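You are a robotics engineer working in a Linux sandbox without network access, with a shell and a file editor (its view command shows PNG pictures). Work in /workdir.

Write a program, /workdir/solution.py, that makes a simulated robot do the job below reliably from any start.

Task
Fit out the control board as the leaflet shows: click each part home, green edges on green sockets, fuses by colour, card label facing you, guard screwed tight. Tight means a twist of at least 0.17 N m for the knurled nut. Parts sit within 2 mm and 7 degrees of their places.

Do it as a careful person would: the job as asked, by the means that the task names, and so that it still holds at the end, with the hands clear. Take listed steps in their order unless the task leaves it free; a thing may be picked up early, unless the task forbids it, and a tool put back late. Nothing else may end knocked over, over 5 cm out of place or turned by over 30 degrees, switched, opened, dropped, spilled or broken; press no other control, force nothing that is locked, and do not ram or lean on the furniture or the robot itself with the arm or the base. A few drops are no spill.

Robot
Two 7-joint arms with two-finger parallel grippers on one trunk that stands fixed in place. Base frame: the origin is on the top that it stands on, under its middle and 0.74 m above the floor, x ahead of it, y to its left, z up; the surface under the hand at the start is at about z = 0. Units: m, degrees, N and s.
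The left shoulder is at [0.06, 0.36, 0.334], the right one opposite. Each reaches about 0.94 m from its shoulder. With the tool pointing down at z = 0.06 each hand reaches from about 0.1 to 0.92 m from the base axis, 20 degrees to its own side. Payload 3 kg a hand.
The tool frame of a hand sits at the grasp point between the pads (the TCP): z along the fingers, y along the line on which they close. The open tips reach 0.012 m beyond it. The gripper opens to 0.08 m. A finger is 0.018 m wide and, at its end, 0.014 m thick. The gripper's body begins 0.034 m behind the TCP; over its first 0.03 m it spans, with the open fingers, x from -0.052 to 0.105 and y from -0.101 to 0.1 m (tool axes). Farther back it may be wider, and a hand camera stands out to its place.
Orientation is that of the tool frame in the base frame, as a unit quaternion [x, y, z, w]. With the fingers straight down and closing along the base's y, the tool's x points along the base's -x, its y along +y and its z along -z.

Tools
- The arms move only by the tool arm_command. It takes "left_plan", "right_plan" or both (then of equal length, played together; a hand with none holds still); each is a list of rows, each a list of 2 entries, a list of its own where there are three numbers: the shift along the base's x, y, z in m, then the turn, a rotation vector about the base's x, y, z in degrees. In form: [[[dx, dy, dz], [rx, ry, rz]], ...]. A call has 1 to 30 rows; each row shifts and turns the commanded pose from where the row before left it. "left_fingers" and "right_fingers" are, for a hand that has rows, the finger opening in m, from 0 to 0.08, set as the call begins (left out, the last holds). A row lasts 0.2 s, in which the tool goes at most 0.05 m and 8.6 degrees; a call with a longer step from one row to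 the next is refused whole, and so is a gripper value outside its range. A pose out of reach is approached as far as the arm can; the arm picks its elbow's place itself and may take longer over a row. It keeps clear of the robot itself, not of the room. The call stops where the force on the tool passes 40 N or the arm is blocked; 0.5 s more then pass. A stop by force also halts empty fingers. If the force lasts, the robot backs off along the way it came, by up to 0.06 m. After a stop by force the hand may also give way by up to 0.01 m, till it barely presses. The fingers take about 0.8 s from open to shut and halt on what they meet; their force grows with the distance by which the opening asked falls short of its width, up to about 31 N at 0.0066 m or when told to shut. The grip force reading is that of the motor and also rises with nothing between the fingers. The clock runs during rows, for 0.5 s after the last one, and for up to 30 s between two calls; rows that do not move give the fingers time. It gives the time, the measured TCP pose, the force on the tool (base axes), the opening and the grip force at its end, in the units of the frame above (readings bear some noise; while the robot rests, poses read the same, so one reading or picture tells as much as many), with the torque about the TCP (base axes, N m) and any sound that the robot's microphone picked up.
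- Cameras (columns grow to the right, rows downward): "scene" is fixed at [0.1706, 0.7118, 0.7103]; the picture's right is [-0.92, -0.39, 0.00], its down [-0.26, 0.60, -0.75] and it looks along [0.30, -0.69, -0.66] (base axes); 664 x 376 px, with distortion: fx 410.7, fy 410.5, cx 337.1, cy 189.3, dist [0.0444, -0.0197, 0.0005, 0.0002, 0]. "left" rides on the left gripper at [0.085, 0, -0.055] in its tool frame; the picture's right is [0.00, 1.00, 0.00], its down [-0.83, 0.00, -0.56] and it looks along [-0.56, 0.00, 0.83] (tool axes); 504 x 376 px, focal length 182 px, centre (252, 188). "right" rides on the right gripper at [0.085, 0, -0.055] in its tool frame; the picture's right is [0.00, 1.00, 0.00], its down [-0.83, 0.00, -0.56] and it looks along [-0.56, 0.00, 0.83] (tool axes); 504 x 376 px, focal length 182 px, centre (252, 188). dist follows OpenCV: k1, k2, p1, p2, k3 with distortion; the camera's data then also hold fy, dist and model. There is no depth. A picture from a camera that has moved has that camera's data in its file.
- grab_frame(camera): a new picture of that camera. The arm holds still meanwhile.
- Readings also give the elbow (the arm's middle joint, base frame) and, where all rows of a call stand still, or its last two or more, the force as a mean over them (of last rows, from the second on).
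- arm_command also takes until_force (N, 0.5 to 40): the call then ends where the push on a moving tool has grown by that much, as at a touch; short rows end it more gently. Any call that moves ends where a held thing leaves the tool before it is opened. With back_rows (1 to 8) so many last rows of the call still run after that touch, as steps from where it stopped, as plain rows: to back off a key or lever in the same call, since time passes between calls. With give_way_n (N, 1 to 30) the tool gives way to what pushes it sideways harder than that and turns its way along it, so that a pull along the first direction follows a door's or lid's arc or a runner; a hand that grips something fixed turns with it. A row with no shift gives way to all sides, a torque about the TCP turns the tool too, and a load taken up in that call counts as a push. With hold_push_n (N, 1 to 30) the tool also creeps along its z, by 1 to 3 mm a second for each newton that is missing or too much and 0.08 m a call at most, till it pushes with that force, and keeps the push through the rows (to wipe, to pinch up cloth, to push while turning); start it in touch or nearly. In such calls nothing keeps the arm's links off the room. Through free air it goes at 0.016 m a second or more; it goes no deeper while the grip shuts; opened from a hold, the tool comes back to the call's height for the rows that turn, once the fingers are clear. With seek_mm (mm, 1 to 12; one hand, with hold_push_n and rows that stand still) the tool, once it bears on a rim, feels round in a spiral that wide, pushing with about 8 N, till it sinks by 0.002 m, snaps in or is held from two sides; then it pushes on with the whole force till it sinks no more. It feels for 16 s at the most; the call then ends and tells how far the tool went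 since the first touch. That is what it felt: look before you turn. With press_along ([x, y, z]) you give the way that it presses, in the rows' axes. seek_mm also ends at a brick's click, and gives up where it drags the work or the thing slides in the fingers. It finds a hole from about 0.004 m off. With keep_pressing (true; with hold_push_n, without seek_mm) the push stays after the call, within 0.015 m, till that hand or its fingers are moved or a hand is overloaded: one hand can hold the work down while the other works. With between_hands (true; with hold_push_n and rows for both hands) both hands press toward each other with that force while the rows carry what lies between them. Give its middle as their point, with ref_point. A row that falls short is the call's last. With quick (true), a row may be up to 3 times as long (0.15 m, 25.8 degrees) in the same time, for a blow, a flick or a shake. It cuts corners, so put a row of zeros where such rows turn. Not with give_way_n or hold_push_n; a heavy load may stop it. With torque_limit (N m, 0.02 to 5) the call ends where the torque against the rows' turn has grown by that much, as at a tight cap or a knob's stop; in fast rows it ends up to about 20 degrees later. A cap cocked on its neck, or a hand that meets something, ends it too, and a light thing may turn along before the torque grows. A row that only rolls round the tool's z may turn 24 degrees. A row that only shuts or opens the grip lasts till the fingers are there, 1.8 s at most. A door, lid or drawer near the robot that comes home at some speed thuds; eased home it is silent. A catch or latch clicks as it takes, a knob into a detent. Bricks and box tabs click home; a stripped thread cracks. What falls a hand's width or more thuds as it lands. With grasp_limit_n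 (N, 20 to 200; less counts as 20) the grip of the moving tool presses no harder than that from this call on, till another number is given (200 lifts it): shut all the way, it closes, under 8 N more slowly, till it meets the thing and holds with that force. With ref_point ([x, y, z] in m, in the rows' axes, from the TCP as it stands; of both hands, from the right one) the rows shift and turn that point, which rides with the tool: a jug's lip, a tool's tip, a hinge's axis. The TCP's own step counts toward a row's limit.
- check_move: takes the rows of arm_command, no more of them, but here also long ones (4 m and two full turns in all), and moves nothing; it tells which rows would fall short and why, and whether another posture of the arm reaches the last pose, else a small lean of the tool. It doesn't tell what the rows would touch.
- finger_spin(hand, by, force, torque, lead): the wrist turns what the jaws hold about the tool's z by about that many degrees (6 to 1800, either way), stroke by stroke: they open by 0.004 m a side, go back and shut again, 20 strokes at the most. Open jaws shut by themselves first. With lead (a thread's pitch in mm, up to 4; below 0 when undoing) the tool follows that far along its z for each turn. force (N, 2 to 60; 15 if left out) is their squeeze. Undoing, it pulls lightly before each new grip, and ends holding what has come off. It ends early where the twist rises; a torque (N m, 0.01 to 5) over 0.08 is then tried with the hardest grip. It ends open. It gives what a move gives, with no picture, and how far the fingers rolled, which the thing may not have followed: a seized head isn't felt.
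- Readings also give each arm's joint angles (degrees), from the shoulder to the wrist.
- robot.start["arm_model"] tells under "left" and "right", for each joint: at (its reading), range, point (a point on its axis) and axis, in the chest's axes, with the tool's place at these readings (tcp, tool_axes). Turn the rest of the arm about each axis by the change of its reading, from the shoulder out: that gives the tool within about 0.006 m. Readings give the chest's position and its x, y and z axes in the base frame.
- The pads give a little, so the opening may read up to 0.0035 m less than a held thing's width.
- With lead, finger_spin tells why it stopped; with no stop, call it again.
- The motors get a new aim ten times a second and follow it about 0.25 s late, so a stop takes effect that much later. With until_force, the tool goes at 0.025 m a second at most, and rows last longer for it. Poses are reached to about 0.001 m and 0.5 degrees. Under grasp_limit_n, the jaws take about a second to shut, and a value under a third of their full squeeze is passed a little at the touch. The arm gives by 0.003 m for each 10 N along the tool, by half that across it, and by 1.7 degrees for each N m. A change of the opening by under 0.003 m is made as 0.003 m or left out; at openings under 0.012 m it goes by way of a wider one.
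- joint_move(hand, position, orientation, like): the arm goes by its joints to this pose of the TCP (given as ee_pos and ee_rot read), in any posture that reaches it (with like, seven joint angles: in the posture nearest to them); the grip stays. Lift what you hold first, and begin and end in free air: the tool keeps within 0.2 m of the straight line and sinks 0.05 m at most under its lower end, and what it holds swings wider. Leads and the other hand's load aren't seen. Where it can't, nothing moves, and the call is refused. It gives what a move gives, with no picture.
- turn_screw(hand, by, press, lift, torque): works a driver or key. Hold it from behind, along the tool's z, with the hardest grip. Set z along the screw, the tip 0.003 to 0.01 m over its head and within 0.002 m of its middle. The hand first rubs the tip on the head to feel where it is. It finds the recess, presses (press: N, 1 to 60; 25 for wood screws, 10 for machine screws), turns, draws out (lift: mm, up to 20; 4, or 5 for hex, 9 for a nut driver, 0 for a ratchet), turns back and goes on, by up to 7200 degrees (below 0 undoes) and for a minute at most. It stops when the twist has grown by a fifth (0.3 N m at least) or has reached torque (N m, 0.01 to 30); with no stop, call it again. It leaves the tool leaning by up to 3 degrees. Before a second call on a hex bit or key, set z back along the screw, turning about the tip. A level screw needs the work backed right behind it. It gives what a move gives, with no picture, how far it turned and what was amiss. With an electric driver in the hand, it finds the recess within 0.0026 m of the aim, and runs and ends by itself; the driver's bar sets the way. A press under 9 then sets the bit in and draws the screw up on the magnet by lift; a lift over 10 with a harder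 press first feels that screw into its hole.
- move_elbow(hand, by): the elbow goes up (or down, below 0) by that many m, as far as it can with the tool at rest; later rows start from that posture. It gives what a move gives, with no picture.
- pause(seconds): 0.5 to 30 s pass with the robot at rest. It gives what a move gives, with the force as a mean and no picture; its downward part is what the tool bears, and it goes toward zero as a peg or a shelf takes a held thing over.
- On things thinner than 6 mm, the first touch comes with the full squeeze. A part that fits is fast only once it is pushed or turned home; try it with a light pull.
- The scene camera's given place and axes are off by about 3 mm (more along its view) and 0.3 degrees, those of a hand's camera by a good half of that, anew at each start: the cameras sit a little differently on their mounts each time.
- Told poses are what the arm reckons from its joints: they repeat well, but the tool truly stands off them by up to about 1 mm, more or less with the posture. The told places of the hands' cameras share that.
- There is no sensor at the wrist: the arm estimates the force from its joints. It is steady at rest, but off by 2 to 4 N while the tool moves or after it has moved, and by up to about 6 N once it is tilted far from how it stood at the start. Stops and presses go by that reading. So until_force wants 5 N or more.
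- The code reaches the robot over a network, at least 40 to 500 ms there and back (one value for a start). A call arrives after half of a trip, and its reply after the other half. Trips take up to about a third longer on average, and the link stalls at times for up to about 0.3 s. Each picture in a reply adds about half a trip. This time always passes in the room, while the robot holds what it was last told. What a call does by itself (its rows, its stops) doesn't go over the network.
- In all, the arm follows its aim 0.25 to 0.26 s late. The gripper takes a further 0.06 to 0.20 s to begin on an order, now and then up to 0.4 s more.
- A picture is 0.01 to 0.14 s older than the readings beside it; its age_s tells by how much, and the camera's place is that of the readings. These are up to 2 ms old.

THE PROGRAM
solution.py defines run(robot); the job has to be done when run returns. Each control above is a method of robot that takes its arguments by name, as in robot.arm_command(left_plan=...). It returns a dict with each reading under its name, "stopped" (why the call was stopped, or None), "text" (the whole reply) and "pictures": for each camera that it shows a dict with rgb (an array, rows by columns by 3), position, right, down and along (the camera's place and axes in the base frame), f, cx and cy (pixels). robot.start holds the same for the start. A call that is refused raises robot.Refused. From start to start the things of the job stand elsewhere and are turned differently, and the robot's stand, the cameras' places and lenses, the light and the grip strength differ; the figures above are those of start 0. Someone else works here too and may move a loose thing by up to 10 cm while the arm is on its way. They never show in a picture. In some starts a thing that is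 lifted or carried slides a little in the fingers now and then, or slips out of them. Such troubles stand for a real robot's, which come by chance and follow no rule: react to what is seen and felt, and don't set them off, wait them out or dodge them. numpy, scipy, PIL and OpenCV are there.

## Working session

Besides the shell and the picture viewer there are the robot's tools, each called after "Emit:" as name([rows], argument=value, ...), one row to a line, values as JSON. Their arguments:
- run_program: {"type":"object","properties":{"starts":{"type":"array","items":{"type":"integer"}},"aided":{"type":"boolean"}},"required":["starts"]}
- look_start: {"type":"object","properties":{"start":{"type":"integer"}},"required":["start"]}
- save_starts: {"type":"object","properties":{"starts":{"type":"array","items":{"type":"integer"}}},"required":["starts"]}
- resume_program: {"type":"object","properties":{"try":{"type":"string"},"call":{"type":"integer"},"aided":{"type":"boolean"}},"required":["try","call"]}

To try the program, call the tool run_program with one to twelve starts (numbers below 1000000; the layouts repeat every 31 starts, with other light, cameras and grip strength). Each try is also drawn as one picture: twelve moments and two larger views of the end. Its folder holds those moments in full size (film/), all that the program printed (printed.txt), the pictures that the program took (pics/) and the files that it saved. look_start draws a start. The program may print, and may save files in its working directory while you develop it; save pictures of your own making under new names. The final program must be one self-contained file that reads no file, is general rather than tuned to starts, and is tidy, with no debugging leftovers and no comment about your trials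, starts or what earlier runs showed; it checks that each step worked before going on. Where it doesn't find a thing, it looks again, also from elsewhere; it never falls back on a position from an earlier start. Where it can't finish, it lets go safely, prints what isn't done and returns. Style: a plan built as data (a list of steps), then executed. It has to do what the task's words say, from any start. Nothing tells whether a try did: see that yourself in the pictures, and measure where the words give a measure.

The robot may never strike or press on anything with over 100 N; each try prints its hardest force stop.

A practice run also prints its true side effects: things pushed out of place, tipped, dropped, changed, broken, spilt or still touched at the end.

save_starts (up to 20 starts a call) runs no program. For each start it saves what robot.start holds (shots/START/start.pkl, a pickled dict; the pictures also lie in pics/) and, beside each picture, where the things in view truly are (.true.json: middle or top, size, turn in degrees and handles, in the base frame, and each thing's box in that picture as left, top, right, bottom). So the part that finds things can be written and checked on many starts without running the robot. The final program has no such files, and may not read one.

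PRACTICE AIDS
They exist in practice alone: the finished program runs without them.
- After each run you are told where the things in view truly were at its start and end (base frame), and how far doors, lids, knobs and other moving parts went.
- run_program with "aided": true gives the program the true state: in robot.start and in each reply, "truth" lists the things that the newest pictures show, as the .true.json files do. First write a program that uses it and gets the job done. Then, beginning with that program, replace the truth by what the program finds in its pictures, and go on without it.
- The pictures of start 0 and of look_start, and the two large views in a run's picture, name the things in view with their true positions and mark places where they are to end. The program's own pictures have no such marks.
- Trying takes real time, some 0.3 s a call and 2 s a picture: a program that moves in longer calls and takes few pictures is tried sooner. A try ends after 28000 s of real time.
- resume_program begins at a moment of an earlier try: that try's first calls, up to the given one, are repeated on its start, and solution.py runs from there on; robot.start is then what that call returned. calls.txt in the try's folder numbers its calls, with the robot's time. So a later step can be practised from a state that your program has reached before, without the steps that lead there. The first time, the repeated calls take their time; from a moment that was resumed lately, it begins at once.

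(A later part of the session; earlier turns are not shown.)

```bash
cd /workdir && cat src/d_models.py src/h_planning.py
```

```text
# ---------------------------------------------------------------- the things (millimetres, z up from the table)

PCB_TOP, SOCKET_TOP, CARD_SLOT_TOP, POST_TOP, STUD_TOP = 14.6, 23.1, 28.6, 46, 62


def socket(material, x, y, outer, inner, top=SOCKET_TOP, sides=None):
    inside, outside = rectangle(x, y, *inner), rectangle(x, y, *outer)
    body = tube(sides or material, outside, inside, PCB_TOP, top - 0.2) + box('slot', x, y, *inner, PCB_TOP, PCB_TOP + 1)
    return body + tube(material, outside, inside, top - 0.2, top)


def socket_pair(x, y, apart):
    return joined(*[socket(colour, x, y + side * apart / 2, (23.1, 5.2), (20.7, 2.4))
                    for colour, side in (('green', 1), ('black', -1))])


DRIVER_YS = [-56, -28, 0, 28, 56]
FRONT_X, MODULE_Y, BLUE_Y, YELLOW_Y, CARD_Y, POST_Y = -58, -8, 72, 38, -62, 85
BOARD_MESH = joined(
    box('white', -28, 0, 135.2, 209.6, 0, 3.2), box('red', -28, 0, 120, 196, 13, PCB_TOP),
    box('black', -29, -29, 13.8, 13.8, PCB_TOP, 16), box('white', -30, -47, 4, 10, PCB_TOP, 17.3),
    *[socket_pair(0, y, 12.7) + rod('steel', 24, y, 7, PCB_TOP, 20.7) for y in DRIVER_YS],
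    socket_pair(FRONT_X, MODULE_Y, 22.9),
    socket('blue', FRONT_X, BLUE_Y, (10, 24.4), (3.2, 16.7)), socket('yellow', FRONT_X, YELLOW_Y, (10, 24.4), (3.2, 16.7)),
    socket('white', FRONT_X, CARD_Y, (8, 30.2), (4.3, 26.2), CARD_SLOT_TOP, 'mirror'),
    *[rod('mirror', 0, y, 10.2, PCB_TOP, POST_TOP - 0.2, 6) + rod('brass', 0, y, 10.2, POST_TOP - 0.2, POST_TOP, 6)
      + rod('steel', 0, y, 6, POST_TOP, STUD_TOP) + box('white', -28, np.sign(y) * 116, 23.2, 21.6, 0, 3.2)
      for y in (-POST_Y, POST_Y)])
BOARD_BLOCKS = [
    block(-28, 0, 136, 256, 0, 3), block(-28, 0, 120, 196, 0, 16), block(0, 0, 24, 130, 0, SOCKET_TOP),
    block(24, 0, 8, 120, 0, 20.7), block(FRONT_X, MODULE_Y, 24, 29, 0, SOCKET_TOP), block(FRONT_X, 55, 10, 59, 0, SOCKET_TOP),
    block(FRONT_X, CARD_Y, 8, 30.2, 0, CARD_SLOT_TOP), *[block(0, y, 0, 0, 0, STUD_TOP, 5) for y in (-POST_Y, POST_Y)]]

RACK_FLOOR = 4.8
RACK_SLOTS = [(-50, 17, 12.5), (0, 17, 12.5), (50, 26, 18)]          # x, length, top
RACK_MESH = joined(box('white', 0, 0, 150, 32, 0, RACK_FLOOR), *[
    tube('white', rectangle(x, 0, long + 6, 10), rectangle(x, 0, long, 3), RACK_FLOOR, top, 'slot')
    for x, long, top in RACK_SLOTS])
RACK_BLOCKS = [block(0, 0, 150, 32, 0, RACK_FLOOR)] + [block(x, 0, long + 6, 10, 0, top) for x, long, top in RACK_SLOTS]

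LEAFLET_FACE = at(-96.5, 0, 0, Ry(30))          # its z runs up the sheet, which leans away
LEAFLET_MESH = box('white', 1, 0, 2, 420, 0, 306).placed(LEAFLET_FACE) + box('white', 76, 0, 41, 420, 0, 265)
LEAFLET_BLOCKS = placed([block(22, 0, 56, 440, 0, 312)], LEAFLET_FACE) + [block(76, 0, 60, 440, 0, 270)]
LEAFLET_PICTURES = [(136, 224, 100, 55), (0, 220, 82, 42), (-155, 217, 88, 45), (139, 130, 110, 55), (19, 130, 95, 52),
                    (-135, 125, 66, 32), (136, 34, 66, 32), (0, 48, 98, 50), (-135, 43, 98, 55)]

STAND_MESH = joined(
    rod('black', 0, 0, 98, 0, 70, 12), box('black', -28, 0, 186, 48, 70, 104), rod('black', 0, 0, 50, 104, 500),
    *[rod('white', 50, y, 170, 0, 420, 12) + box('white', -20, y, 150, 190, 0, 20) for y in (-360, 360)])
MAST_BLOCKS = [block(0, 0, 0, 0, 0, 84, 50), block(-28, 0, 186, 48, 84, 104), block(0, 0, 0, 0, 0, 1000, 27)]
BASE_BLOCKS = [b for y in (-360, 360) for b in (block(20, y, 80, 0, 0, 140, 72), block(-20, y, 150, 190, 0, 20),
                                                block(60, y, 0, 0, 140, 400, 70))]


def pin_rows(apart):
    """The green and the black pin row of a plug-in part."""
    return joined(*[
        joined(box(colour, x, 0, 2.6, 20.4, 6, 8.2), box(colour, x, 0, 2.5, 20.4, 10.2, 12.1),
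               *[box('pin', x, (i - 3.5) * 2.54, 0.9, 0.9, 0, 6) for i in range(8)])
        for colour, x in (('green', -apart / 2), ('black', apart / 2))])


def fuse_mesh(colour):
    return joined(box(colour, 0, 0, 18, 4, 6.4, 17), box(colour, 0, 0, 19, 5.2, 17, 19.4),
                  *[box('steel', x, 0, 5.3, 0.8, 0, 6.4) for x in (-4.7, 4.7)])


DRIVER_MESH = joined(
    pin_rows(12.7), box('white', 0, 0, 15.2, 20.6, 8.2, 10.2), box('mint', -7.65, 0, 0.1, 20.4, 8.2, 10.2),
    box('blue', 0, 0, 9, 13.2, 10.2, 13.8), *[box('blue', 0, i * 3, 9, 1.2, 13.8, 23.9) for i in range(-2, 3)])
MODULE_MESH = joined(pin_rows(22.9), box('navy', 0, 0, 25.4, 32, 8.2, 10.2), box('steel', 0, -3, 17, 16.2, 10.2, 12.7))
CARD_MESH = box('black', 0, 0, 24, 2.1, 0, 32) + box('label', 0, -1.1, 21, 0.1, 8.5, 30.5)
NUT_MESH = joined(*[tube('brass', circle(0, 0, wide, 16), circle(0, 0, 6.1, 16), z0, z1, 'slot')
                    for wide, z0, z1 in ((12, 0, 4.5), (23.8, 4.5, 14.3))])
GUARD_MESH = joined(
    *[box('teal', 0, y, 155, 4.5, 0, 10) for y in (-16.75, 16.75)],
    *[box('teal', x, 0, 3.7, 29, 0, 10) for x in (-75.65, -42.5, -14.2, 14.2, 42.5, 75.65)],
    *[tube('teal', circle(x, 0, 22.6), circle(x, 0, 7.5), 0, 10) for x in (-POST_Y, POST_Y)])


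CAMERA = at(85, 0, -55, np.array([[0, 1, 0], [-0.827, 0, -0.5622], [-0.5622, 0, 0.827]]).T)     # in the tool frame


def pads_mesh(opening):
    return joined(*[box('pad', 0, side * (opening / 2 / MM + 7), 18, 14, -7, 11) for side in (-1, 1)])


def knuckles_mesh(opening):
    """The rest of what a hand's camera sees of that hand, in the tool frame."""
    return joined(box('white', 0, 0, 42, 200, -90, -34),
                  *[box('white', 0, side * (opening / 2 / MM + 16), 20, 21, -36, -7) for side in (-1, 1)])


def hand_blocks(opening):
    """The fingers, body, camera, camera mount and flange, in the tool frame."""
    gap = opening / 2 / MM
    fingers = [block(0, side * (gap + out), 18, thick, z0, z1) for side in (-1, 1)
               for out, thick, z0, z1 in ((7, 14, -7, 12), (12, 16, -20, -7), (17, 20, -36, -20))]
    body = [block(0, 0, 48, 204, -66, -33), block(0, 0, 62, 204, -106, -62), block(0, 0, 96, 96, -160, -104)]
    return fingers + body + placed([block(0, 0, 48, 48, -28, 2)], CAMERA) + [block(55, 0, 70, 46, -95, -58), block(-37, 0, 30, 44, -90, -41)]


@dataclass(eq=False)
class Grasp:
    """The tool's pose in a part's frame, and the part's width between the jaws."""
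    pose: Pose
    width: float
    cost: float = 0.0
    slack: float = 0.0          # how much narrower it may get as it turns square to the pads


def grasp(tcp, along, camera, width, cost=0.0):
    """A grasp with the fingers pointing along one axis and the camera standing out toward another."""
    return Grasp(at(*tcp, np.array([camera, np.cross(along, camera), along]).T), width * MM, cost)


def grasps_from_above(z, width, yaws=(0, 180), tilts=(0,), pivot=0):
    """Grasps with the TCP at the height z, closing along the part's y, leaning about a point that far below it."""
    return [Grasp(at(0, 0, z - pivot, Rz(yaw) @ Ry(tilt) @ DOWN).backed(pivot * MM), width * MM, abs(tilt))
            for yaw in yaws for tilt in tilts]


def grasps_from_beside(axis, reach, z, width, lean=0):
    """Grasps of a part's lower end from either side, which leave its top to the other hand."""
    c, s = np.cos(np.radians(lean)), np.sin(np.radians(lean))
    return [grasp(out * reach + z * Z, s * Z - c * out, -c * Z - s * out, width) for out in (axis, -axis)]


def grasps_from_below(axis, z, width):
    return [grasp(z * Z, Z, side * np.cross(axis, Z), width, 20) for side in (1, -1)]


@dataclass(eq=False)
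class Kind:
    """A kind of thing. A part's frame has z up from its lower end as it sits on the board."""
    name: str
    mesh: Mesh
    rests: list                                     # (way it can lie, degrees after which it looks the same again)
    fitting: list = field(default_factory=list)     # grasps in which it can be put in its place
    passing: list = field(default_factory=list)     # grasps from which the other hand can take it in one of those
    yaws: tuple = (0,)                              # the turns with which it fits its place
    blocks: list = None

    def __post_init__(self):
        self.corners = np.unique(self.mesh.quads.reshape(-1, 3), axis=0)
        self.middle = (self.corners.min(0) + self.corners.max(0)) / 2
        self.blocks = self.blocks or [Block(Pose(self.middle), np.ptp(self.corners, axis=0) / 2)]

    def settled(self, R):
        """The attitude in which it comes to rest from R."""
        up = max((rest[2] for rest, _ in self.rests), key=lambda up: up @ R[2])
        return R @ turn_by(np.degrees(np.arccos(min(up @ R[2], 1))) * unit(np.cross(up, R[2]))) if up @ R[2] > 0.85 else R

    def lying(self, R, spot, level=0.0):
        """Its pose when it rests at that level, turned by R, with its middle over the spot."""
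        x, y = np.asarray(spot[:2]) - (R @ self.middle)[:2]
        return Pose((x, y, level - (self.corners @ R[2]).min()), R)


ROUND = tuple(range(0, 360, 15))

DRIVER = Kind(
    'stepper driver', DRIVER_MESH,
    [(R, 360) for R in (Ry(105) @ Rz(180), Ry(105), UPRIGHT, Rx(180), Rx(105), Rx(-105))],
    grasps_from_above(26.5, 12.5),
    grasps_from_beside(X, 7.2, 3.4, 20.4) + grasps_from_beside(Y, 6, 1.8, 15.2, 5) + grasps_from_below(Y, 0.4, 20.4))
BLUE_FUSE, YELLOW_FUSE = (Kind(
    colour + ' fuse', fuse_mesh(colour), [(Rx(87), 360), (UPRIGHT, 180), (Ry(88), 360)],
    grasps_from_above(25, 4.6), grasps_from_beside(Y, 10.4, 1.6, 17.5, 5) + grasps_from_beside(X, 7, 2, 4.6),
    (0, 180))
    for colour in ('blue', 'yellow'))
MODULE = Kind(
    'wireless module', MODULE_MESH, [(R, 360) for R in (UPRIGHT, Rx(180), Ry(88), Ry(-88))],
    grasps_from_above(17.7, 31.6), grasps_from_below(X, 0, 25.6))
CARD = Kind(
    'memory card', CARD_MESH, [(Rx(90), 180), (Rx(-90), 360)],
    grasps_from_above(31.2, 2.1, tilts=(0, -15, 15, -30), pivot=4), grasps_from_beside(Y, 12, 7, 24, 3))
GUARD = Kind('guard', GUARD_MESH, [(UPRIGHT, 180)], grasps_from_above(14.5, 37.6), yaws=(0, 180))
NUT = Kind(
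    'knurled nut', NUT_MESH, [(UPRIGHT, 1), (Rx(180), 1), (Ry(90), 360)], grasps_from_above(14.5, 24.6, ROUND),
    grasps_from_beside(X, 8, 5, 24.6, 30) + grasps_from_below(X, 0, 24.6) + grasps_from_below(Y, 0, 24.6),
    blocks=[block(0, 0, 0, 0, 0, 14, 12.4)])
SMALL_KINDS = [DRIVER, BLUE_FUSE, YELLOW_FUSE, MODULE, NUT]
BOARD = Kind('board', BOARD_MESH, [(UPRIGHT, 360)], blocks=BOARD_BLOCKS)
RACK = Kind('rack', RACK_MESH, [(UPRIGHT, 180)], blocks=RACK_BLOCKS)
LEAFLET = Kind('leaflet', LEAFLET_MESH, [(UPRIGHT, 360)], blocks=LEAFLET_BLOCKS)


@dataclass(eq=False)
class Thing:
    kind: Kind
    pose: Pose
    share: float = 1.0          # of the edges round it that its model explains
    amount: float = 0.0

    @property
    def mesh(self):
        return self.kind.mesh.placed(self.pose)

    @property
    def blocks(self):
        return placed(self.kind.blocks, self.pose)

    @property
    def middle(self):
        return self.pose @ self.kind.middle

    @property
    def level(self):
        """How high above the table it rests."""
        lowest = (self.pose @ self.kind.corners)[:, 2].min()
        return lowest if lowest > 2 * MM else 0.0

    @property
    def merit(self):
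        """The evidence for it, marked down unless it lies in its usual way."""
        return self.amount * (1.0 if self.pose.R[2] @ self.kind.rests[0][0][2] > 0.9 else 0.85)


# ---------------------------------------------------------------- choosing how to handle a part

HOVER = 0.06            # how far the hand stands back from a part to look at it
LIFT = 0.017            # the straight lift that frees a part from its slot
AWKWARD = 450           # the effort above which a part had better be moved to another spot first
NEVER = float('inf')


@dataclass(eq=False)
class Way:
    """How a loose part gets into a hand that can put it in its place, or first to a handier spot."""
    cost: float
    thing: Thing
    hand: str
    grasp: Grasp
    meeting: Pose = None        # the part's pose when it is passed on
    second: Grasp = None        # how the other hand then takes it
    aside: Pose = None          # the part's pose when it is put down again


def cheapest(ways, count):
    return sorted((way for way in ways if way.cost < NEVER), key=lambda way: way.cost)[:count]


def approach(tool):
    """The poses at which a hand looks at a part, takes it and lifts it free."""
    return [tool.backed(HOVER), tool.backed(HOVER / 2), tool, tool.raised(LIFT), tool.backed(HOVER).raised(LIFT)]


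def rough_grasps(thing):
    """Grasps with level jaws, from every side and leaning either way, good enough to move the thing to another spot."""
    corners, R = thing.pose @ thing.kind.corners, thing.pose.R
    level = R[:, np.argmin(abs(R[2]))]
    turns = [Rz(yaw + heading(level[:, None])) for yaw in ROUND]
    widths = np.array([np.ptp(corners @ turn[:, 1]) for turn in turns])
    leans = [(tilt, 0) for tilt in (0, 15, 30, 48, -15, -20)] + [(48, 3 if thing.kind is NUT else 7)]
    for (turn, width), (tilt, short) in itertools.product(zip(turns, widths), leans):
        if width < 0.06:
            across = corners @ turn[:, 1]
            middle = thing.middle + turn @ (short * MM, across.min() + width / 2 - thing.middle @ turn[:, 1], 0)
            tool = Pose(middle, turn @ Ry(tilt) @ DOWN).backed(7 * MM)
            hand = carried(hand_balls(30), [tool])[0]
            tool = tool.raised(max(0, corners[:, 2].min() - (hand[:, 2] - hand[:, 3]).min()))
            on_pins = 900 * (turn[:, 1] @ R[:, 2]) ** 4 * (thing.kind in (DRIVER, MODULE, BLUE_FUSE, YELLOW_FUSE))
            cost = 3 * abs(tilt) + 20 * short + 15 * (width - widths.min()) / MM + on_pins
            yield Grasp(thing.pose.inverse() @ tool, width, cost, width - widths.min())


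@functools.lru_cache(maxsize=None)
def can_pass(first, second):
    """Whether one hand can come up and take a part in the second grasp while the other holds it in the first."""
    coming = carried(hand_balls(round((second.width + SPARE) / MM)), [second.pose.backed(d) for d in (0, 0.01, 0.03)])
    return clearances(coming, placed(hand_blocks(first.width + SPARE / 2), first.pose)).min() > -0.003


@functools.lru_cache(maxsize=None)
def meetings(hand, first, second):
    """The part's poses at which both arms are at ease passing it on, the easiest first."""
    a, b = first.pose.R[:, 2], second.pose.R[:, 2]
    across = unit(b - a) * SIDES[hand]
    ahead = unit(np.cross(across, 0.01 * second.pose.R[:, 0] - a - b))
    between = Pose(second.pose.p, np.array([ahead, across, np.cross(ahead, across)]).T).inverse()
    rolls = (0, -20, -40) if a @ b > -0.7 else (0, -90, 90, 180)
    found = []
    for x, y, z, yaw, roll in itertools.product((0.28, 0.36, 0.44), np.arange(-0.24, 0.25, 0.08), (0.13, 0.2),
                                                (-30, 0, 30), rolls):
        pose = Pose((x, y, z), Rz(yaw) @ Ry(roll)) @ between
        both = [postures(hand, pose @ first.pose), postures(OTHER[hand], pose @ second.pose)]
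        if all(map(len, both)):
            found.append((sum(strain(options).min() for options in both) + 500 * (z - 0.13), pose))
    return sorted(found, key=lambda item: item[0])


class Planner:
    """Chooses hands, grasps and meeting places from what is known of the table."""

    def __init__(self, table):
        self.table = table
        self.barred = []            # (hand, pose) that the arm turned out not to reach
        self.known = {}

    def effort(self, hand, poses, opening, without=None):
        """How awkward it is for the hand to go through the poses; NEVER if it can't."""
        if any(side == hand and norm(bar.p - pose.p) < 0.02 and norm(turn_between(bar.R, pose.R)) < 10
               for side, bar in self.barred for pose in poses):
            return NEVER
        blocks, balls = self.table.blocks(without), carried(hand_balls(round(opening / MM)), poses)
        gap = clearances(balls, blocks).min()
        if gap < 0 or clearances(balls, TABLE_TOP).min() < -0.5 * MM:
            return NEVER
        chain = easy_chain(hand, poses)
        arm_gap = -1 if chain is None else arm_gaps(hand, chain, blocks + TABLE_TOP).min()
        if arm_gap < -0.01:
            return NEVER
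        behind = max(0.08 - links(hand, chain[0])[1][0], 0)
        return strain(chain).max() + 1e4 * (max(0.012 - gap, 0) + max(0.015 - arm_gap, 0) + behind / 2)

    def eased(self, thing, grasp):
        """The grasp, raised by a little if the fingertips need it to clear what the thing lies on."""
        tool = thing.pose @ grasp.pose
        if tool.R[2, 2] > -0.65 or abs(tool.R[2, 1]) > 0.45:
            return None
        rises = [tool.raised(rise) for rise in np.arange(0, 3.1, 0.5) * MM]
        balls = carried(hand_balls(round((grasp.width + SPARE) / MM)), rises)
        free = np.flatnonzero(clearances(balls, self.table.blocks(thing) + TABLE_TOP) > 0)
        return replace(grasp, pose=thing.pose.inverse() @ rises[free[0]], cost=grasp.cost + 10 * free[0]) if len(free) else None

    def taking(self, hand, thing, grasp):
        return grasp.cost + self.effort(hand, approach(thing.pose @ grasp.pose), grasp.width + SPARE, thing)

    def seating(self, hand, grip, width, step):
        """(effort, seat): the best turn with which the part fits its place, when it is at grip in the hand."""
        if step.kind is NUT:
            effort, start, _ = self.stroke(hand, step)
            return effort, step.seat @ Pose(R=Rz(heading(self.table.board.pose.R.T @ start @ grip.R)))
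        found = []
        for yaw in step.kind.yaws:
            seat = step.seat @ Pose(R=Rz(yaw))
            home = self.table.board.pose @ seat @ grip.inverse()
            key = (hand, step.name, *np.round(home.R.ravel() * 20))
                self.known[key] = self.effort(hand, [home.raised(step.rim + 0.02), home.raised(0.003)], width + SPARE / 2)
            found.append((self.known[key], seat))
        return min(found, key=lambda item: item[0])

    def fitting(self, hand, grasp, step):
        return self.seating(hand, grasp.pose.inverse(), grasp.width, step)[0]

    def stroke(self, hand, step):
        """(effort, the tool's axes at the start, degrees) of the best clockwise stroke that the hand can make on a nut."""
        if (hand, step.name) not in self.known:
            grasp = NUT.fitting[0]
            tools = [(self.table.board.pose @ step.seat @ grasp.pose).turned(Rz(-yaw)) for yaw in ROUND]
            efforts = [self.effort(hand, [tool.raised(step.rim + 0.02), tool], grasp.width + SPARE) for tool in tools]
            rolls = [easiest(postures(hand, tool))[6] if effort < NEVER else 0 for tool, effort in zip(tools, efforts)]
            found = []
            for first, count in itertools.product(range(len(ROUND)), (4, 8, 12, 16)):
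                passed = np.arange(first, first + count + 1) % len(ROUND)
                wraps = abs(np.diff(np.take(rolls, passed))).max() > 60
                effort = NEVER if wraps else np.take(efforts, passed).max() + 2400 / count - 150
                found.append((effort, tools[first].R, count * ROUND[1]))
            self.known[hand, step.name] = min(found, key=lambda item: item[0])
        return self.known[hand, step.name]

    def meeting(self, hand, first, second):
        """(effort, the part's pose) of the best place to pass it on; over the bare table if that is as easy."""
        key = (hand, first, second)
            best = (NEVER, None)
            for least, pose in meetings(hand, first, second):
                if least > best[0]:
                    break
                over_board = (abs(self.table.board.pose.inverse() @ pose.p - (-0.03, 0, 0))[:2] < (0.11, 0.15)).all()
                effort = 120 * over_board + 500 * (pose.p[2] - 0.13) + sum(
                    self.effort(side, [(pose @ g.pose).backed(HOVER), pose @ g.pose], g.width + SPARE)
                    for side, g in ((hand, first), (OTHER[hand], second)))
                best = min(best, (effort, pose), key=lambda item: item[0])
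            self.known[key] = best

    def direct_ways(self, thing, step):
        """The ways in which one hand takes the thing and seats it, or passes it to the other hand for that."""
        kind = thing.kind
        for grasp in kind.fitting + kind.passing:
            eased = self.eased(thing, grasp)
            for hand in SIDES if eased else ():
                cost = self.taking(hand, thing, eased)
                if cost < NEVER and grasp in kind.fitting:
                    yield Way(cost + self.fitting(hand, grasp, step), thing, hand, eased)
                for second in kind.fitting if cost < NEVER and grasp in kind.passing else ():
                    if can_pass(grasp, second) and (onward := self.fitting(OTHER[hand], second, step)) < NEVER:
                        effort, pose = self.meeting(hand, grasp, second)
                        yield Way(cost + second.cost + 0.5 * effort + onward, thing, hand, eased, pose, second)

    def free_poses(self, thing, count):
        """Poses on the bare table in which the thing lies the same way up as it does now."""
        return [thing.kind.lying(Rz(yaw) @ thing.kind.settled(thing.pose.R), spot)
                for spot in self.table.free_spots(thing.middle, count) for yaw in range(0, 360, 30)]

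    def putting(self, hand, pose, grasp):
        return self.effort(hand, approach((pose @ grasp.pose).raised(0.004)), grasp.width + SPARE)

    def spare_pose(self, arm):
        """Where the arm best puts down a load that it can't seat."""
        grasp = Grasp(arm.load.pose.inverse(), arm.grasp.width)
        poses = self.free_poses(Thing(arm.load.kind, Pose(arm.pose.p, arm.restful)), 8)
        return min(poses, key=lambda pose: self.putting(arm.hand, pose, grasp) + 300 * norm(pose.p - (0.34, 0, 0)))

    def moves(self, thing):
        """The ways in which a hand moves the thing to a free spot."""
        eased = list(filter(None, (self.eased(thing, grasp) for grasp in rough_grasps(thing))))
        first = [way for hand in SIDES
                 for way in cheapest([Way(self.taking(hand, thing, grasp), thing, hand, grasp) for grasp in eased], 3)]
        return [replace(way, cost=way.cost + self.putting(way.hand, pose, way.grasp), aside=pose)
                for pose in self.free_poses(thing, 8) for way in first]

    def detours(self, thing, step):
        """The ways in which a hand moves the thing to a spot from which there is a direct way."""
        onward = {}
        for way in cheapest(self.moves(thing), 150):
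            key = tuple(way.aside.p) if thing.kind is NUT else way.aside
            if key not in onward:
                onward[key] = min((w.cost for w in self.direct_ways(Thing(thing.kind, way.aside), step)), default=NEVER)
            yield replace(way, cost=way.cost + onward[key] + 150)

    def best_way(self, step):
        """The easiest way to get a loose part of the step's kind to its place, or else to clear its neighbour away."""
        things = [thing for thing in self.table.loose if thing.kind is step.kind]
        ways = cheapest([way for thing in things for way in self.direct_ways(thing, step)], 1)
        if not ways or (ways[0].cost > AWKWARD and step.kind is not CARD):
            for thing in [way.thing for way in ways] or things:
                ways += cheapest(self.detours(thing, step), 1)
        if not ways:
            neighbours = [other for other in self.table.loose if other.kind is not CARD and other not in things
                          and any(self.table.gap(thing.middle, other) < 0.03 for thing in things)]
            ways = [way for other in neighbours for way in self.moves(other)]
        return next(iter(cheapest(ways, 1)), None)

    def bar(self, hand, pose):
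        self.barred.append((hand, pose))
        self.known.clear()
```

```bash
cd /workdir && cat src/e_seeing.py src/f_table.py
```

```text
# ---------------------------------------------------------------- finding things

TABLE_LOW, TABLE_HIGH = np.array([0.0, -0.60]), np.array([0.72, 0.68])                         # the part that is searched


def table_colour(pictures):
    return np.median(np.vstack([picture['rgb'][:240:4, ::4].reshape(-1, 3) for picture in pictures]), 0)


def hand_view(picture, opening, mount, white):
    """A hand camera's picture as a View. It also bears the tool's pose and the jaws' opening."""
    u, _, vt = np.linalg.svd([picture['right'], picture['down'], picture['along']])
    R = u @ vt
    tool = Pose(picture['position'], R.T) @ CAMERA.inverse()
    view = View((picture['rgb'] / white).astype(np.float32), picture['position'] + R.T @ mount, R, picture['f'],
                (picture['cx'], picture['cy']), (pads_mesh(opening) + knuckles_mesh(opening)).placed(tool))
    view.tool, view.opening = tool, opening
    return view


def contrast(view, others):
    """How each pixel differs from the bare table round it, in opponent colours, and where nothing is in the way."""
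    clear = ~covered(view, view.blocker + others, 4)
    table = np.ones_like(view.image)
    for tint, low, high, sigma in ((0.16, 0.5, 1.5, 40), (0.10, 0.72, 1.13, 14)):
        ratio = view.image / table
        plain = np.ptp(ratio, axis=2) / ratio.mean(2).clip(0.05) < tint
        weight = (clear & plain & (ratio.mean(2) > low) & (ratio.mean(2) < high)).astype(np.float32)[..., None]
        sums = cv2.resize(blurred(shrunk(np.dstack([view.image * weight, weight]), 4), sigma / 4), tuple(view.size))
        table = (sums[..., :3] + 0.02 * table) / (sums[..., 3:] + 0.02)
    return (view.image / table - 1) @ OPPONENT.T * clear[..., None], clear


def discount(view, known):
    """Notes what lies behind any small part in the picture, and takes what that accounts for off its contrast."""
    labels = view.render(known, view.whole)
    colours = np.zeros((labels.max() + 1, 3), np.float32)
    for label in np.unique(labels[view.clear & (labels > 0)]):
        colours[label] = np.median(view.seen[view.clear & (labels == label)], 0)
    view.behind, kernel = colours[labels], np.ones((3, 3), np.uint8)
    view.odd = view.seen - view.seen.clip(cv2.erode(view.behind, kernel), cv2.dilate(view.behind, kernel))


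def sampled(image, pixels):
    pixels = (pixels - 0.5).astype(np.float32)
    return cv2.remap(image, pixels[..., 0], pixels[..., 1], cv2.INTER_LINEAR)


def best_first(things):
    return sorted(things, key=lambda thing: -thing.merit)


def matches(view, kind, spot, reach, level=0.0, step=18, fine=2):
    """Every rest and turn of the kind at its best place within reach of the spot, the best first."""
    width, reach = np.array([0.007, reach]) * view.f / norm(view.p - spot)
    reach = int(reach) + 1
    odd = (view.odd - blurred(view.odd, width)) * view.clear[..., None]
    odd = cv2.copyMakeBorder(odd, reach, reach, reach, reach, cv2.BORDER_CONSTANT)
    found = []
    for rest, period in kind.rests:
        for yaw in range(0, period, step):
            thing = Thing(kind, kind.lying(Rz(yaw) @ rest, spot, level))
            mesh, middle = thing.mesh, thing.middle
            low, high = window = view.window(mesh, int(1.5 * width))
            if (high - low).min() < 5:
                continue
            colours = (expected_colours(mesh) - 1) @ OPPONENT.T - view.behind[low[1]:high[1], low[0]:high[0]].mean((0, 1))
            colours[0] = 0
            template = shrunk(np.take(colours, view.render(mesh, window, fine), axis=0), fine)
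            template = blurred(template, LENS_BLUR) - blurred(template, width)
            around = odd[low[1]:high[1] + 2 * reach, low[0]:high[0] + 2 * reach]
            _, overlap, _, place = cv2.minMaxLoc(cv2.matchTemplate(around, template, cv2.TM_CCORR))
            energy = float((template ** 2).sum()) + 1e-6
            gain = np.clip(overlap / energy, 0.5, 1.2)
            moved = view.point_at(view.project(middle) + np.array(place) - reach, middle[2])
            found.append(Thing(kind, thing.pose.shifted(moved - middle), amount=gain * (2 * overlap - gain * energy)))
    return best_first(found)


GREENS = [MATERIALS.index('green'), MATERIALS.index('mint')]
LYING = (8, 8, 0.5, 15)                 # how far a fit may go: mm along x, y, z, then degrees about z, x, y
LEANING = (8, 8, 4, 15, 12, 12)


def refined(views, thing, spread=LYING, scales=(1.6, 1.0, 0.6, 0.6), fine=3, context=NOTHING):
    """The thing fitted to the pictures."""
    middle = thing.middle
    pixel = min(norm(view.p - middle) / view.f for view in views)
    turn = np.degrees(pixel / np.linalg.norm(thing.kind.corners - thing.kind.middle, axis=1).max())

    def posed(x):
        R = turn_by(np.r_[x[4:], 0]) @ Rz(x[3]) if len(x) > 4 else Rz(x[3])
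        return Pose(middle + x[:3] * MM, R) @ thing.pose.shifted(-middle)

    steps = np.array([pixel / MM] * 3 + [turn] * 3)[:len(spread)] * 0.6
    x, share, amount = fit_model(views, lambda x: thing.kind.mesh.placed(posed(x)), spread, steps, scales, fine, context)
    return Thing(thing.kind, posed(x), share, amount)


def refined_in_hand(view, load, context=NOTHING):
    """The load, which can only slide and swing between the pads, fitted to its own hand's picture."""
    bare = View(view.image, view.p, view.R, view.f, view.centre, knuckles_mesh(view.opening).placed(view.tool))
    context += pads_mesh(view.opening).placed(view.tool)
    swing = np.degrees(0.4 * MM / np.linalg.norm(load.pose @ load.kind.corners, axis=1).max())

    def fitted(guess, scales, fine):
        def posed(x):
            return Pose(x[:3] * MM, Ry(x[3])) @ guess

        x, share, amount = fit_model([bare], lambda x: load.kind.mesh.placed(view.tool @ posed(x)), (1, 0.3, 1.3, 1),
                                     np.array([0.4, 0.4, 0.4, swing]), scales, fine, context)
        return Thing(load.kind, posed(x), share, amount)

    across = unit(np.cross(Y, load.middle - CAMERA.p))
    rough = [fitted(load.pose.shifted(across * slide * MM), (1.6, 1.0), 2) for slide in (0, -2, 2, -4, 4, -6.5, 6.5)]
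    best = max(rough, key=lambda fit: fit.share - 10 * norm(fit.middle - load.middle))
    return fitted(best.pose, (1.0, 0.6, 0.6), 3)


def green_fit(view, thing):
    """How much greener the picture is at the thing's green edge, and less green at its black one, than half way."""
    mesh = thing.mesh
    window = view.window(mesh, 1)
    if (window[1] - window[0]).min() < 3:
        return 0.0
    materials = view.render(mesh + Mesh(view.blocker.quads, 0 * view.blocker.labels), window, 2) // 6
    sides = shrunk(np.isin(materials, GREENS) - np.float32(materials == MATERIALS.index('black')), 2)
    red, green, blue = view.crop(window).transpose(2, 0, 1)
    return float((sides * np.clip((green - np.maximum(red, blue)) / (green + 0.1) - 0.15, -0.15, 0.15)).sum())


def right_way_round(views, thing):
    """The thing, or else the thing turned about, if the pictures show its green edge on the other side."""
    twin = replace(thing, pose=thing.pose @ Pose(R=Rz(180)))
    keyed = thing.kind in (DRIVER, MODULE)
    return twin if keyed and sum(green_fit(view, twin) - green_fit(view, thing) for view in views) > 2 else thing


def colours_agree(views, thing):
    """Whether the pictures have the thing's own tints where it lies, rather than those of what is behind it."""
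    tints = ((expected_colours(thing.mesh) - 1) @ OPPONENT.T)[:, 1:]
    with_it = without = 0
    for view in views:
        labels = view.render(thing.mesh, view.whole)
        seen = view.seen[labels > 0, 1:]
        with_it += norm(seen - tints[labels[labels > 0]])
        without += norm(seen - view.behind[labels > 0, 1:])
    return with_it < 0.75 * without


def distinct(things, count):
    """The first few of the things that aren't near copies of one before them."""
    kept = []
    for thing in things:
        if not any(other.kind is thing.kind and norm(turn_between(other.pose.R, thing.pose.R)) < 25
                   and norm(other.middle - thing.middle) < 0.012 for other in kept):
            kept.append(thing)
        if len(kept) == count:
            break
    return kept


def best_views(views, point, count):
    """The pictures that show the point largest, with nothing of the hand before it."""
    def shows(view):
        u, v = view.project(point).astype(int)
        return 8 < u < view.size[0] - 8 and 8 < v < view.size[1] - 8 and view.clear[v - 6:v + 7, u - 6:u + 7].all()

    return sorted(filter(shows, views), key=lambda view: norm(view.p - point))[:count]


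def find_leaflet(views, others):
    """The leaflet's pose, from the red pictures printed on it; the other things' red doesn't count."""
    y, z = np.meshgrid(np.arange(-203, 210, 14), np.arange(7, 306, 14))
    red = np.any([(abs(y - py) < wide / 2) & (abs(z - pz) < high / 2) for py, pz, wide, high in LEAFLET_PICTURES], 0)
    points = LEAFLET_FACE @ (np.stack([0 * y, y, z], -1).reshape(-1, 3) * MM)
    weights = red.ravel() - red.mean()
    maps = []
    for view in views:
        redness = (view.image[..., 0] - view.image[..., 1:].max(2)) / (view.image[..., 0] + 0.2)
        maps.append(np.clip(redness * 6 - 0.5, 0, 1) * ~covered(view, view.blocker + others, 3))
    best = np.array([[0.60, 0.05, 0.0]])
    for spans, counts, sigma, keep in (((0.1, 0.45, 24), (11, 31, 9), 4, 25), ((0.012, 0.015, 3), (5, 3, 3), 2, 4),
                                       ((0.004, 0.008, 1.5), (5, 5, 5), 1.5, 1)):
        around = list(itertools.product(*[np.linspace(-s, s, n) for s, n in zip(spans, counts)]))
        tries = (best[:, None] + around).reshape(-1, 3)
        world = (points @ Rz(tries[:, 2]).transpose(0, 2, 1) + (tries * [1, 1, 0])[:, None]).astype(np.float32)
        scores = sum(sampled(blurred(red_map, sigma), view.project(world)) @ weights for view, red_map in zip(views, maps))
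        best = tries[np.argsort(-scores)[:keep]]
    return Pose(best[0] * [1, 1, 0], Rz(best[0, 2]))


def pixel_grid(view):
    return np.dstack(np.meshgrid(*map(np.arange, view.size))) + 0.5


def plan_view(views):
    """The pictures merged into one from straight above, two millimetres to the pixel."""
    size = np.round((TABLE_HIGH - TABLE_LOW)[::-1] / 0.002).astype(int)
    middle = (TABLE_HIGH + TABLE_LOW) / 2
    plan = View(np.zeros((size[1], size[0], 3), np.float32), np.r_[middle, 20.0], np.array([[0, 1.0, 0], [1, 0, 0], [0, 0, -1]]),
                20 / 0.002, size / 2)
    points = plan.point_at(pixel_grid(plan), 0.007)
    layers = np.array([sampled(view.odd, view.project(points)) for view in views])
    weights = np.array([(sampled(view.clear.astype(np.float32), view.project(points)) > 0.99)
                        / np.linalg.norm(points - view.p, axis=2) ** 6 for view in views])
    plan.seen = ((layers * weights[..., None]).sum(0) / (weights.sum(0)[..., None] + 1e-9)).astype(np.float32)
    plan.clear = weights.sum(0) > 0
    discount(plan, NOTHING)
    return plan


def find_large(views, plan, kind, step):
    """The one board, rack or guard anywhere on the table."""
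    guesses = matches(plan, kind, plan.p * [1, 1, 0], 0.64, step=step, fine=1)
    fits = [refined(near, guess, scales=(2.5, 1.5, 0.8, 0.6), fine=2) for guess in distinct(guesses, 4)
            if (near := best_views(views, guess.middle, 2))]
    return max(fits, key=lambda thing: thing.share, default=None)


def coloured(view):
    return np.hypot(view.seen[..., 1], view.seen[..., 2]) > 0.13


def covered(view, mesh, margin):
    return grown(view.render(mesh, view.whole) > 0, margin)


def small_spots(view, mask):
    """The middles of the mask's patches that have about the size of a part."""
    merged = cv2.morphologyEx(mask.astype(np.uint8), cv2.MORPH_CLOSE, np.ones((3, 3), np.uint8))
    _, _, stats, middles = cv2.connectedComponentsWithStats(merged)
    spots = []
    for (_, _, wide, high, area), middle in zip(stats[1:], middles[1:]):
        spot = view.point_at(middle + 0.5, 0.007)
        pixel = norm(spot - view.p) / view.f / MM
        if area * pixel ** 2 > 35 and max(wide, high) * pixel < 62:
            spots.append(spot)
    return spots


def lying_or_leaning(views, thing, context):
    """The thing fitted to the pictures, with another tilt and height only if that explains them much better."""
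    lying = refined(views, thing, LYING, (0.8, 0.6), context=context)
    leaning = refined(views, lying, LEANING, (1.2, 0.8, 0.8, 0.6), context=context)
    return leaning if leaning.amount > 1.1 * lying.amount else lying


def recognised(views, kinds, spot, levels, context, reach=0.012):
    """What lies at the spot, and how: pairs of pictures suggest poses, until all of them bear one out."""
    fits = []
    for first in range(0, len(views), 2):
        pair, rough = views[first:first + 2], []
        for kind, level in itertools.product(kinds, levels):
            found = [distinct(matches(view, kind, spot, reach, level), 4) for view in pair]
            rough += [refined(pair, guess, LEANING if level else LYING, (1.2, 0.8), 2, context)
                      for guess in distinct(itertools.chain(*zip(*found)), 3 if len(kinds) > 1 else 5)]
        fits += [refined(views, fit, LYING, (0.8, 0.6, 0.6), 3, context) for fit in distinct(best_first(rough), 3)]
        if any(fit.share > 0.6 for fit in fits):
            break
    return right_way_round(views, best_first(fits)[0]) if fits else None


def card_in_rack(views, rack):
    """The card upright in either end slot, its label to either side."""
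    fits = [refined(views, Thing(CARD, pose @ at(50, 0, RACK_FLOOR, Rz(turn))), scales=(0.8, 0.6), context=RACK_MESH.placed(pose))
            for pose in (rack.pose, rack.pose @ Pose(R=Rz(180))) for turn in (0, 180)]
    return max(fits, key=lambda thing: thing.amount)


# ---------------------------------------------------------------- what is on the table

TABLE_TOP = [block(400, 0, 2000, 4000, -100, 0)]
UNSEEN = [block(400, -1120, 1600, 1000, 0, 280), block(400, 1200, 1600, 1000, 0, 280)]
BEFORE_LOOKING = [block(750, 0, 400, 1400, 0, 265), block(1180, 0, 1000, 4000, 0, 1000), block(400, 0, 2000, 4000, 0, 120)]


def clutter_blocks(views, plan, unexplained, tile=20):
    """Blocks round the other things on the table, as high as the pictures allow them to be."""
    points = plan.point_at(pixel_grid(plan), 0)
    opinions = [((grown(coloured(view) | (view.seen[..., 0] < -0.55), 1) * 2 - 1) * view.clear).astype(np.float32)
                for view in views]
    heights = np.zeros(unexplained.shape)
    for z in np.arange(0.01, 0.16, 0.015):
        votes = np.array([sampled(opinion, view.project(points + z * Z)) for view, opinion in zip(views, opinions)])
        heights[unexplained & (votes.min(0) > -0.5) & ((votes > 0.5).sum(0) > 1)] = z
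    blocks = []
    for row, column in itertools.product(*[range(0, size, tile) for size in heights.shape]):
        part = np.s_[row:row + tile, column:column + tile]
        solid = points[part][heights[part] > 0] / MM
        if len(solid) > 8:
            middle, span = (solid.min(0) + solid.max(0)) / 2, np.ptp(solid, axis=0) + 4
            blocks.append(block(*middle[:2], *span[:2], 0, heights[part].max() / MM + 12))
    return blocks


class Table:
    """What is known of the things on the table."""

    def __init__(self):
        self.leaflet = self.board = self.rack = None
        self.loose, self.seated, self.clutter = [], [], BEFORE_LOOKING

    def things(self, without=None):
        known = (self.leaflet, self.board, self.rack, *self.seated, *self.loose)
        return [thing for thing in known if thing and thing is not without]

    def blocks(self, without=None):
        near = [b for thing in self.things(without) for b in thing.blocks]
        return MAST_BLOCKS + BASE_BLOCKS + UNSEEN + self.clutter + near

    def context(self, without=None):
        return joined(*[thing.mesh for thing in self.things(without) if thing.kind is not LEAFLET])

    def prepare(self, view, without=None):
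        """Gives the view its contrast against the bare table and against the known things on it."""
        view.seen, view.clear = contrast(view, STAND_MESH + self.leaflet.mesh)
        discount(view, self.context(without))
        return view

    def gap(self, spot, *things):
        """How far the spot is from the things, seen from above."""
        return clearances(np.array([[[*spot[:2], 0, 0]]]), [b for thing in things if thing for b in thing.blocks])[0]

    def steadied(self, views, thing, without=None):
        """The thing; or if it is close enough to the board or the rack for that, the thing as it may lean there."""
        if thing and self.gap(thing.middle, self.board, self.rack) < 0.014:
            return lying_or_leaning(views, thing, self.context(without))
        return thing

    def survey(self, views, wanted):
        """Finds the board, the leaflet, the rack and the wanted parts, and takes all else for clutter."""
        self.rack, self.loose = None, []
        self.leaflet = Thing(LEAFLET, find_leaflet(views, self.context()))
        plan = plan_view([self.prepare(view) for view in views])
        odd = coloured(plan) & plan.clear
        self.board = self.board or believed(find_large(views, plan, BOARD, 8))
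        if not self.board:
            return
        aside = covered(plan, self.board.mesh, 2)
        plan.clear &= ~aside
        if GUARD in wanted and (guard := believed(find_large(views, plan, GUARD, 6))):
            self.loose.append(self.steadied(best_views(views, guard.middle, 3), guard))
            aside |= covered(plan, guard.mesh, 2)
        aside |= grown(cv2.morphologyEx((odd & ~aside).astype(np.uint8), cv2.MORPH_OPEN, np.ones((26, 3), np.uint8)), 10)
        plan.clear &= ~aside
        self.rack = believed(find_large(views, plan, RACK, 6))
        plan = plan_view([self.prepare(view) for view in views])
        plan.clear &= ~aside
        if CARD in wanted:
            self.keep(self.find_card(views, plan), wanted)
        if kinds := [kind for kind in SMALL_KINDS if kind in wanted]:
            self.keep(self.recognise(views, kinds, small_spots(plan, coloured(plan) & plan.clear)), wanted)
        if not any(thing.kind is wanted[0] for thing in self.loose):
            self.keep(self.search_board(views, wanted[0]), wanted)
        known = covered(plan, self.context(), 8)
        wall = placed([block(640, 0, 1000, 4000, 0, 1000)], Pose(self.leaflet.pose.p))
        self.clutter = clutter_blocks(views, plan, grown(odd & ~known, 4) & ~known) + wall

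    def keep(self, things, wanted):
        """Takes the surest of the things for the wanted parts."""
        for thing in sorted(filter(believed, things), key=lambda thing: -thing.share):
            needed = wanted.count(thing.kind) > sum(other.kind is thing.kind for other in self.loose)
            if needed and all(norm(thing.middle - other.middle) > 0.01 for other in self.loose + self.seated):
                self.loose.append(thing)

    def recognise(self, views, kinds, spots):
        for spot in spots:
            near, level = best_views(views, spot, 4), RACK_FLOOR * MM * (self.gap(spot, self.rack) == 0)
            yield self.steadied(near, recognised(near, kinds, spot, [level], self.context()))

    def find_card(self, views, plan):
        """The card, standing in the rack, or else whatever on the table might be it."""
        if self.rack and believed(card := card_in_rack(best_views(views, self.rack.middle, 4), self.rack)):
            return [card]
        striking = (abs(plan.seen[..., 0]) > 0.35) & plan.clear & ~grown(coloured(plan), 4)
        return self.recognise(views, [CARD], small_spots(plan, striking))

    def search_board(self, views, kind):
        """What might be a part of the kind that has fallen onto the board."""
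        levels = np.array([SOCKET_TOP, POST_TOP] if kind is GUARD else [PCB_TOP, SOCKET_TOP]) * MM
        for x, y in itertools.product((-62, 6), (-80, 0, 80)):
            spot = self.board.pose @ at(x, y, SOCKET_TOP).p
            near = best_views(views, spot, 4)
            found = self.steadied(near, recognised(near, [kind], spot, levels, self.context(), 0.045))
            if found and colours_agree(near, found):
                yield found

    def free_spots(self, origin, count):
        """Places on the bare table with room for a part and the fingers round it, the handiest first."""
        spots = np.array(list(itertools.product(np.arange(0.16, 0.50, 0.02), np.arange(-0.42, 0.43, 0.02), [0.0])))
        spots = spots[clearances(np.c_[spots, np.full(len(spots), 0.042)][:, None], self.blocks()) > 0]
        kept = []
        for spot in sorted(spots, key=lambda spot: norm(spot - (0.34, 0, 0)) + 0.3 * norm(spot - origin)):
            if len(kept) < count and all(norm(spot - other) > 0.07 for other in kept):
                kept.append(spot)
        return kept


def believed(thing):
    """The thing, if its model explains enough of the edges round it. The board and the rack bear much else."""
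    return thing if thing and thing.share > (0.15 if thing.kind in (BOARD, RACK) else 0.35) else None
```

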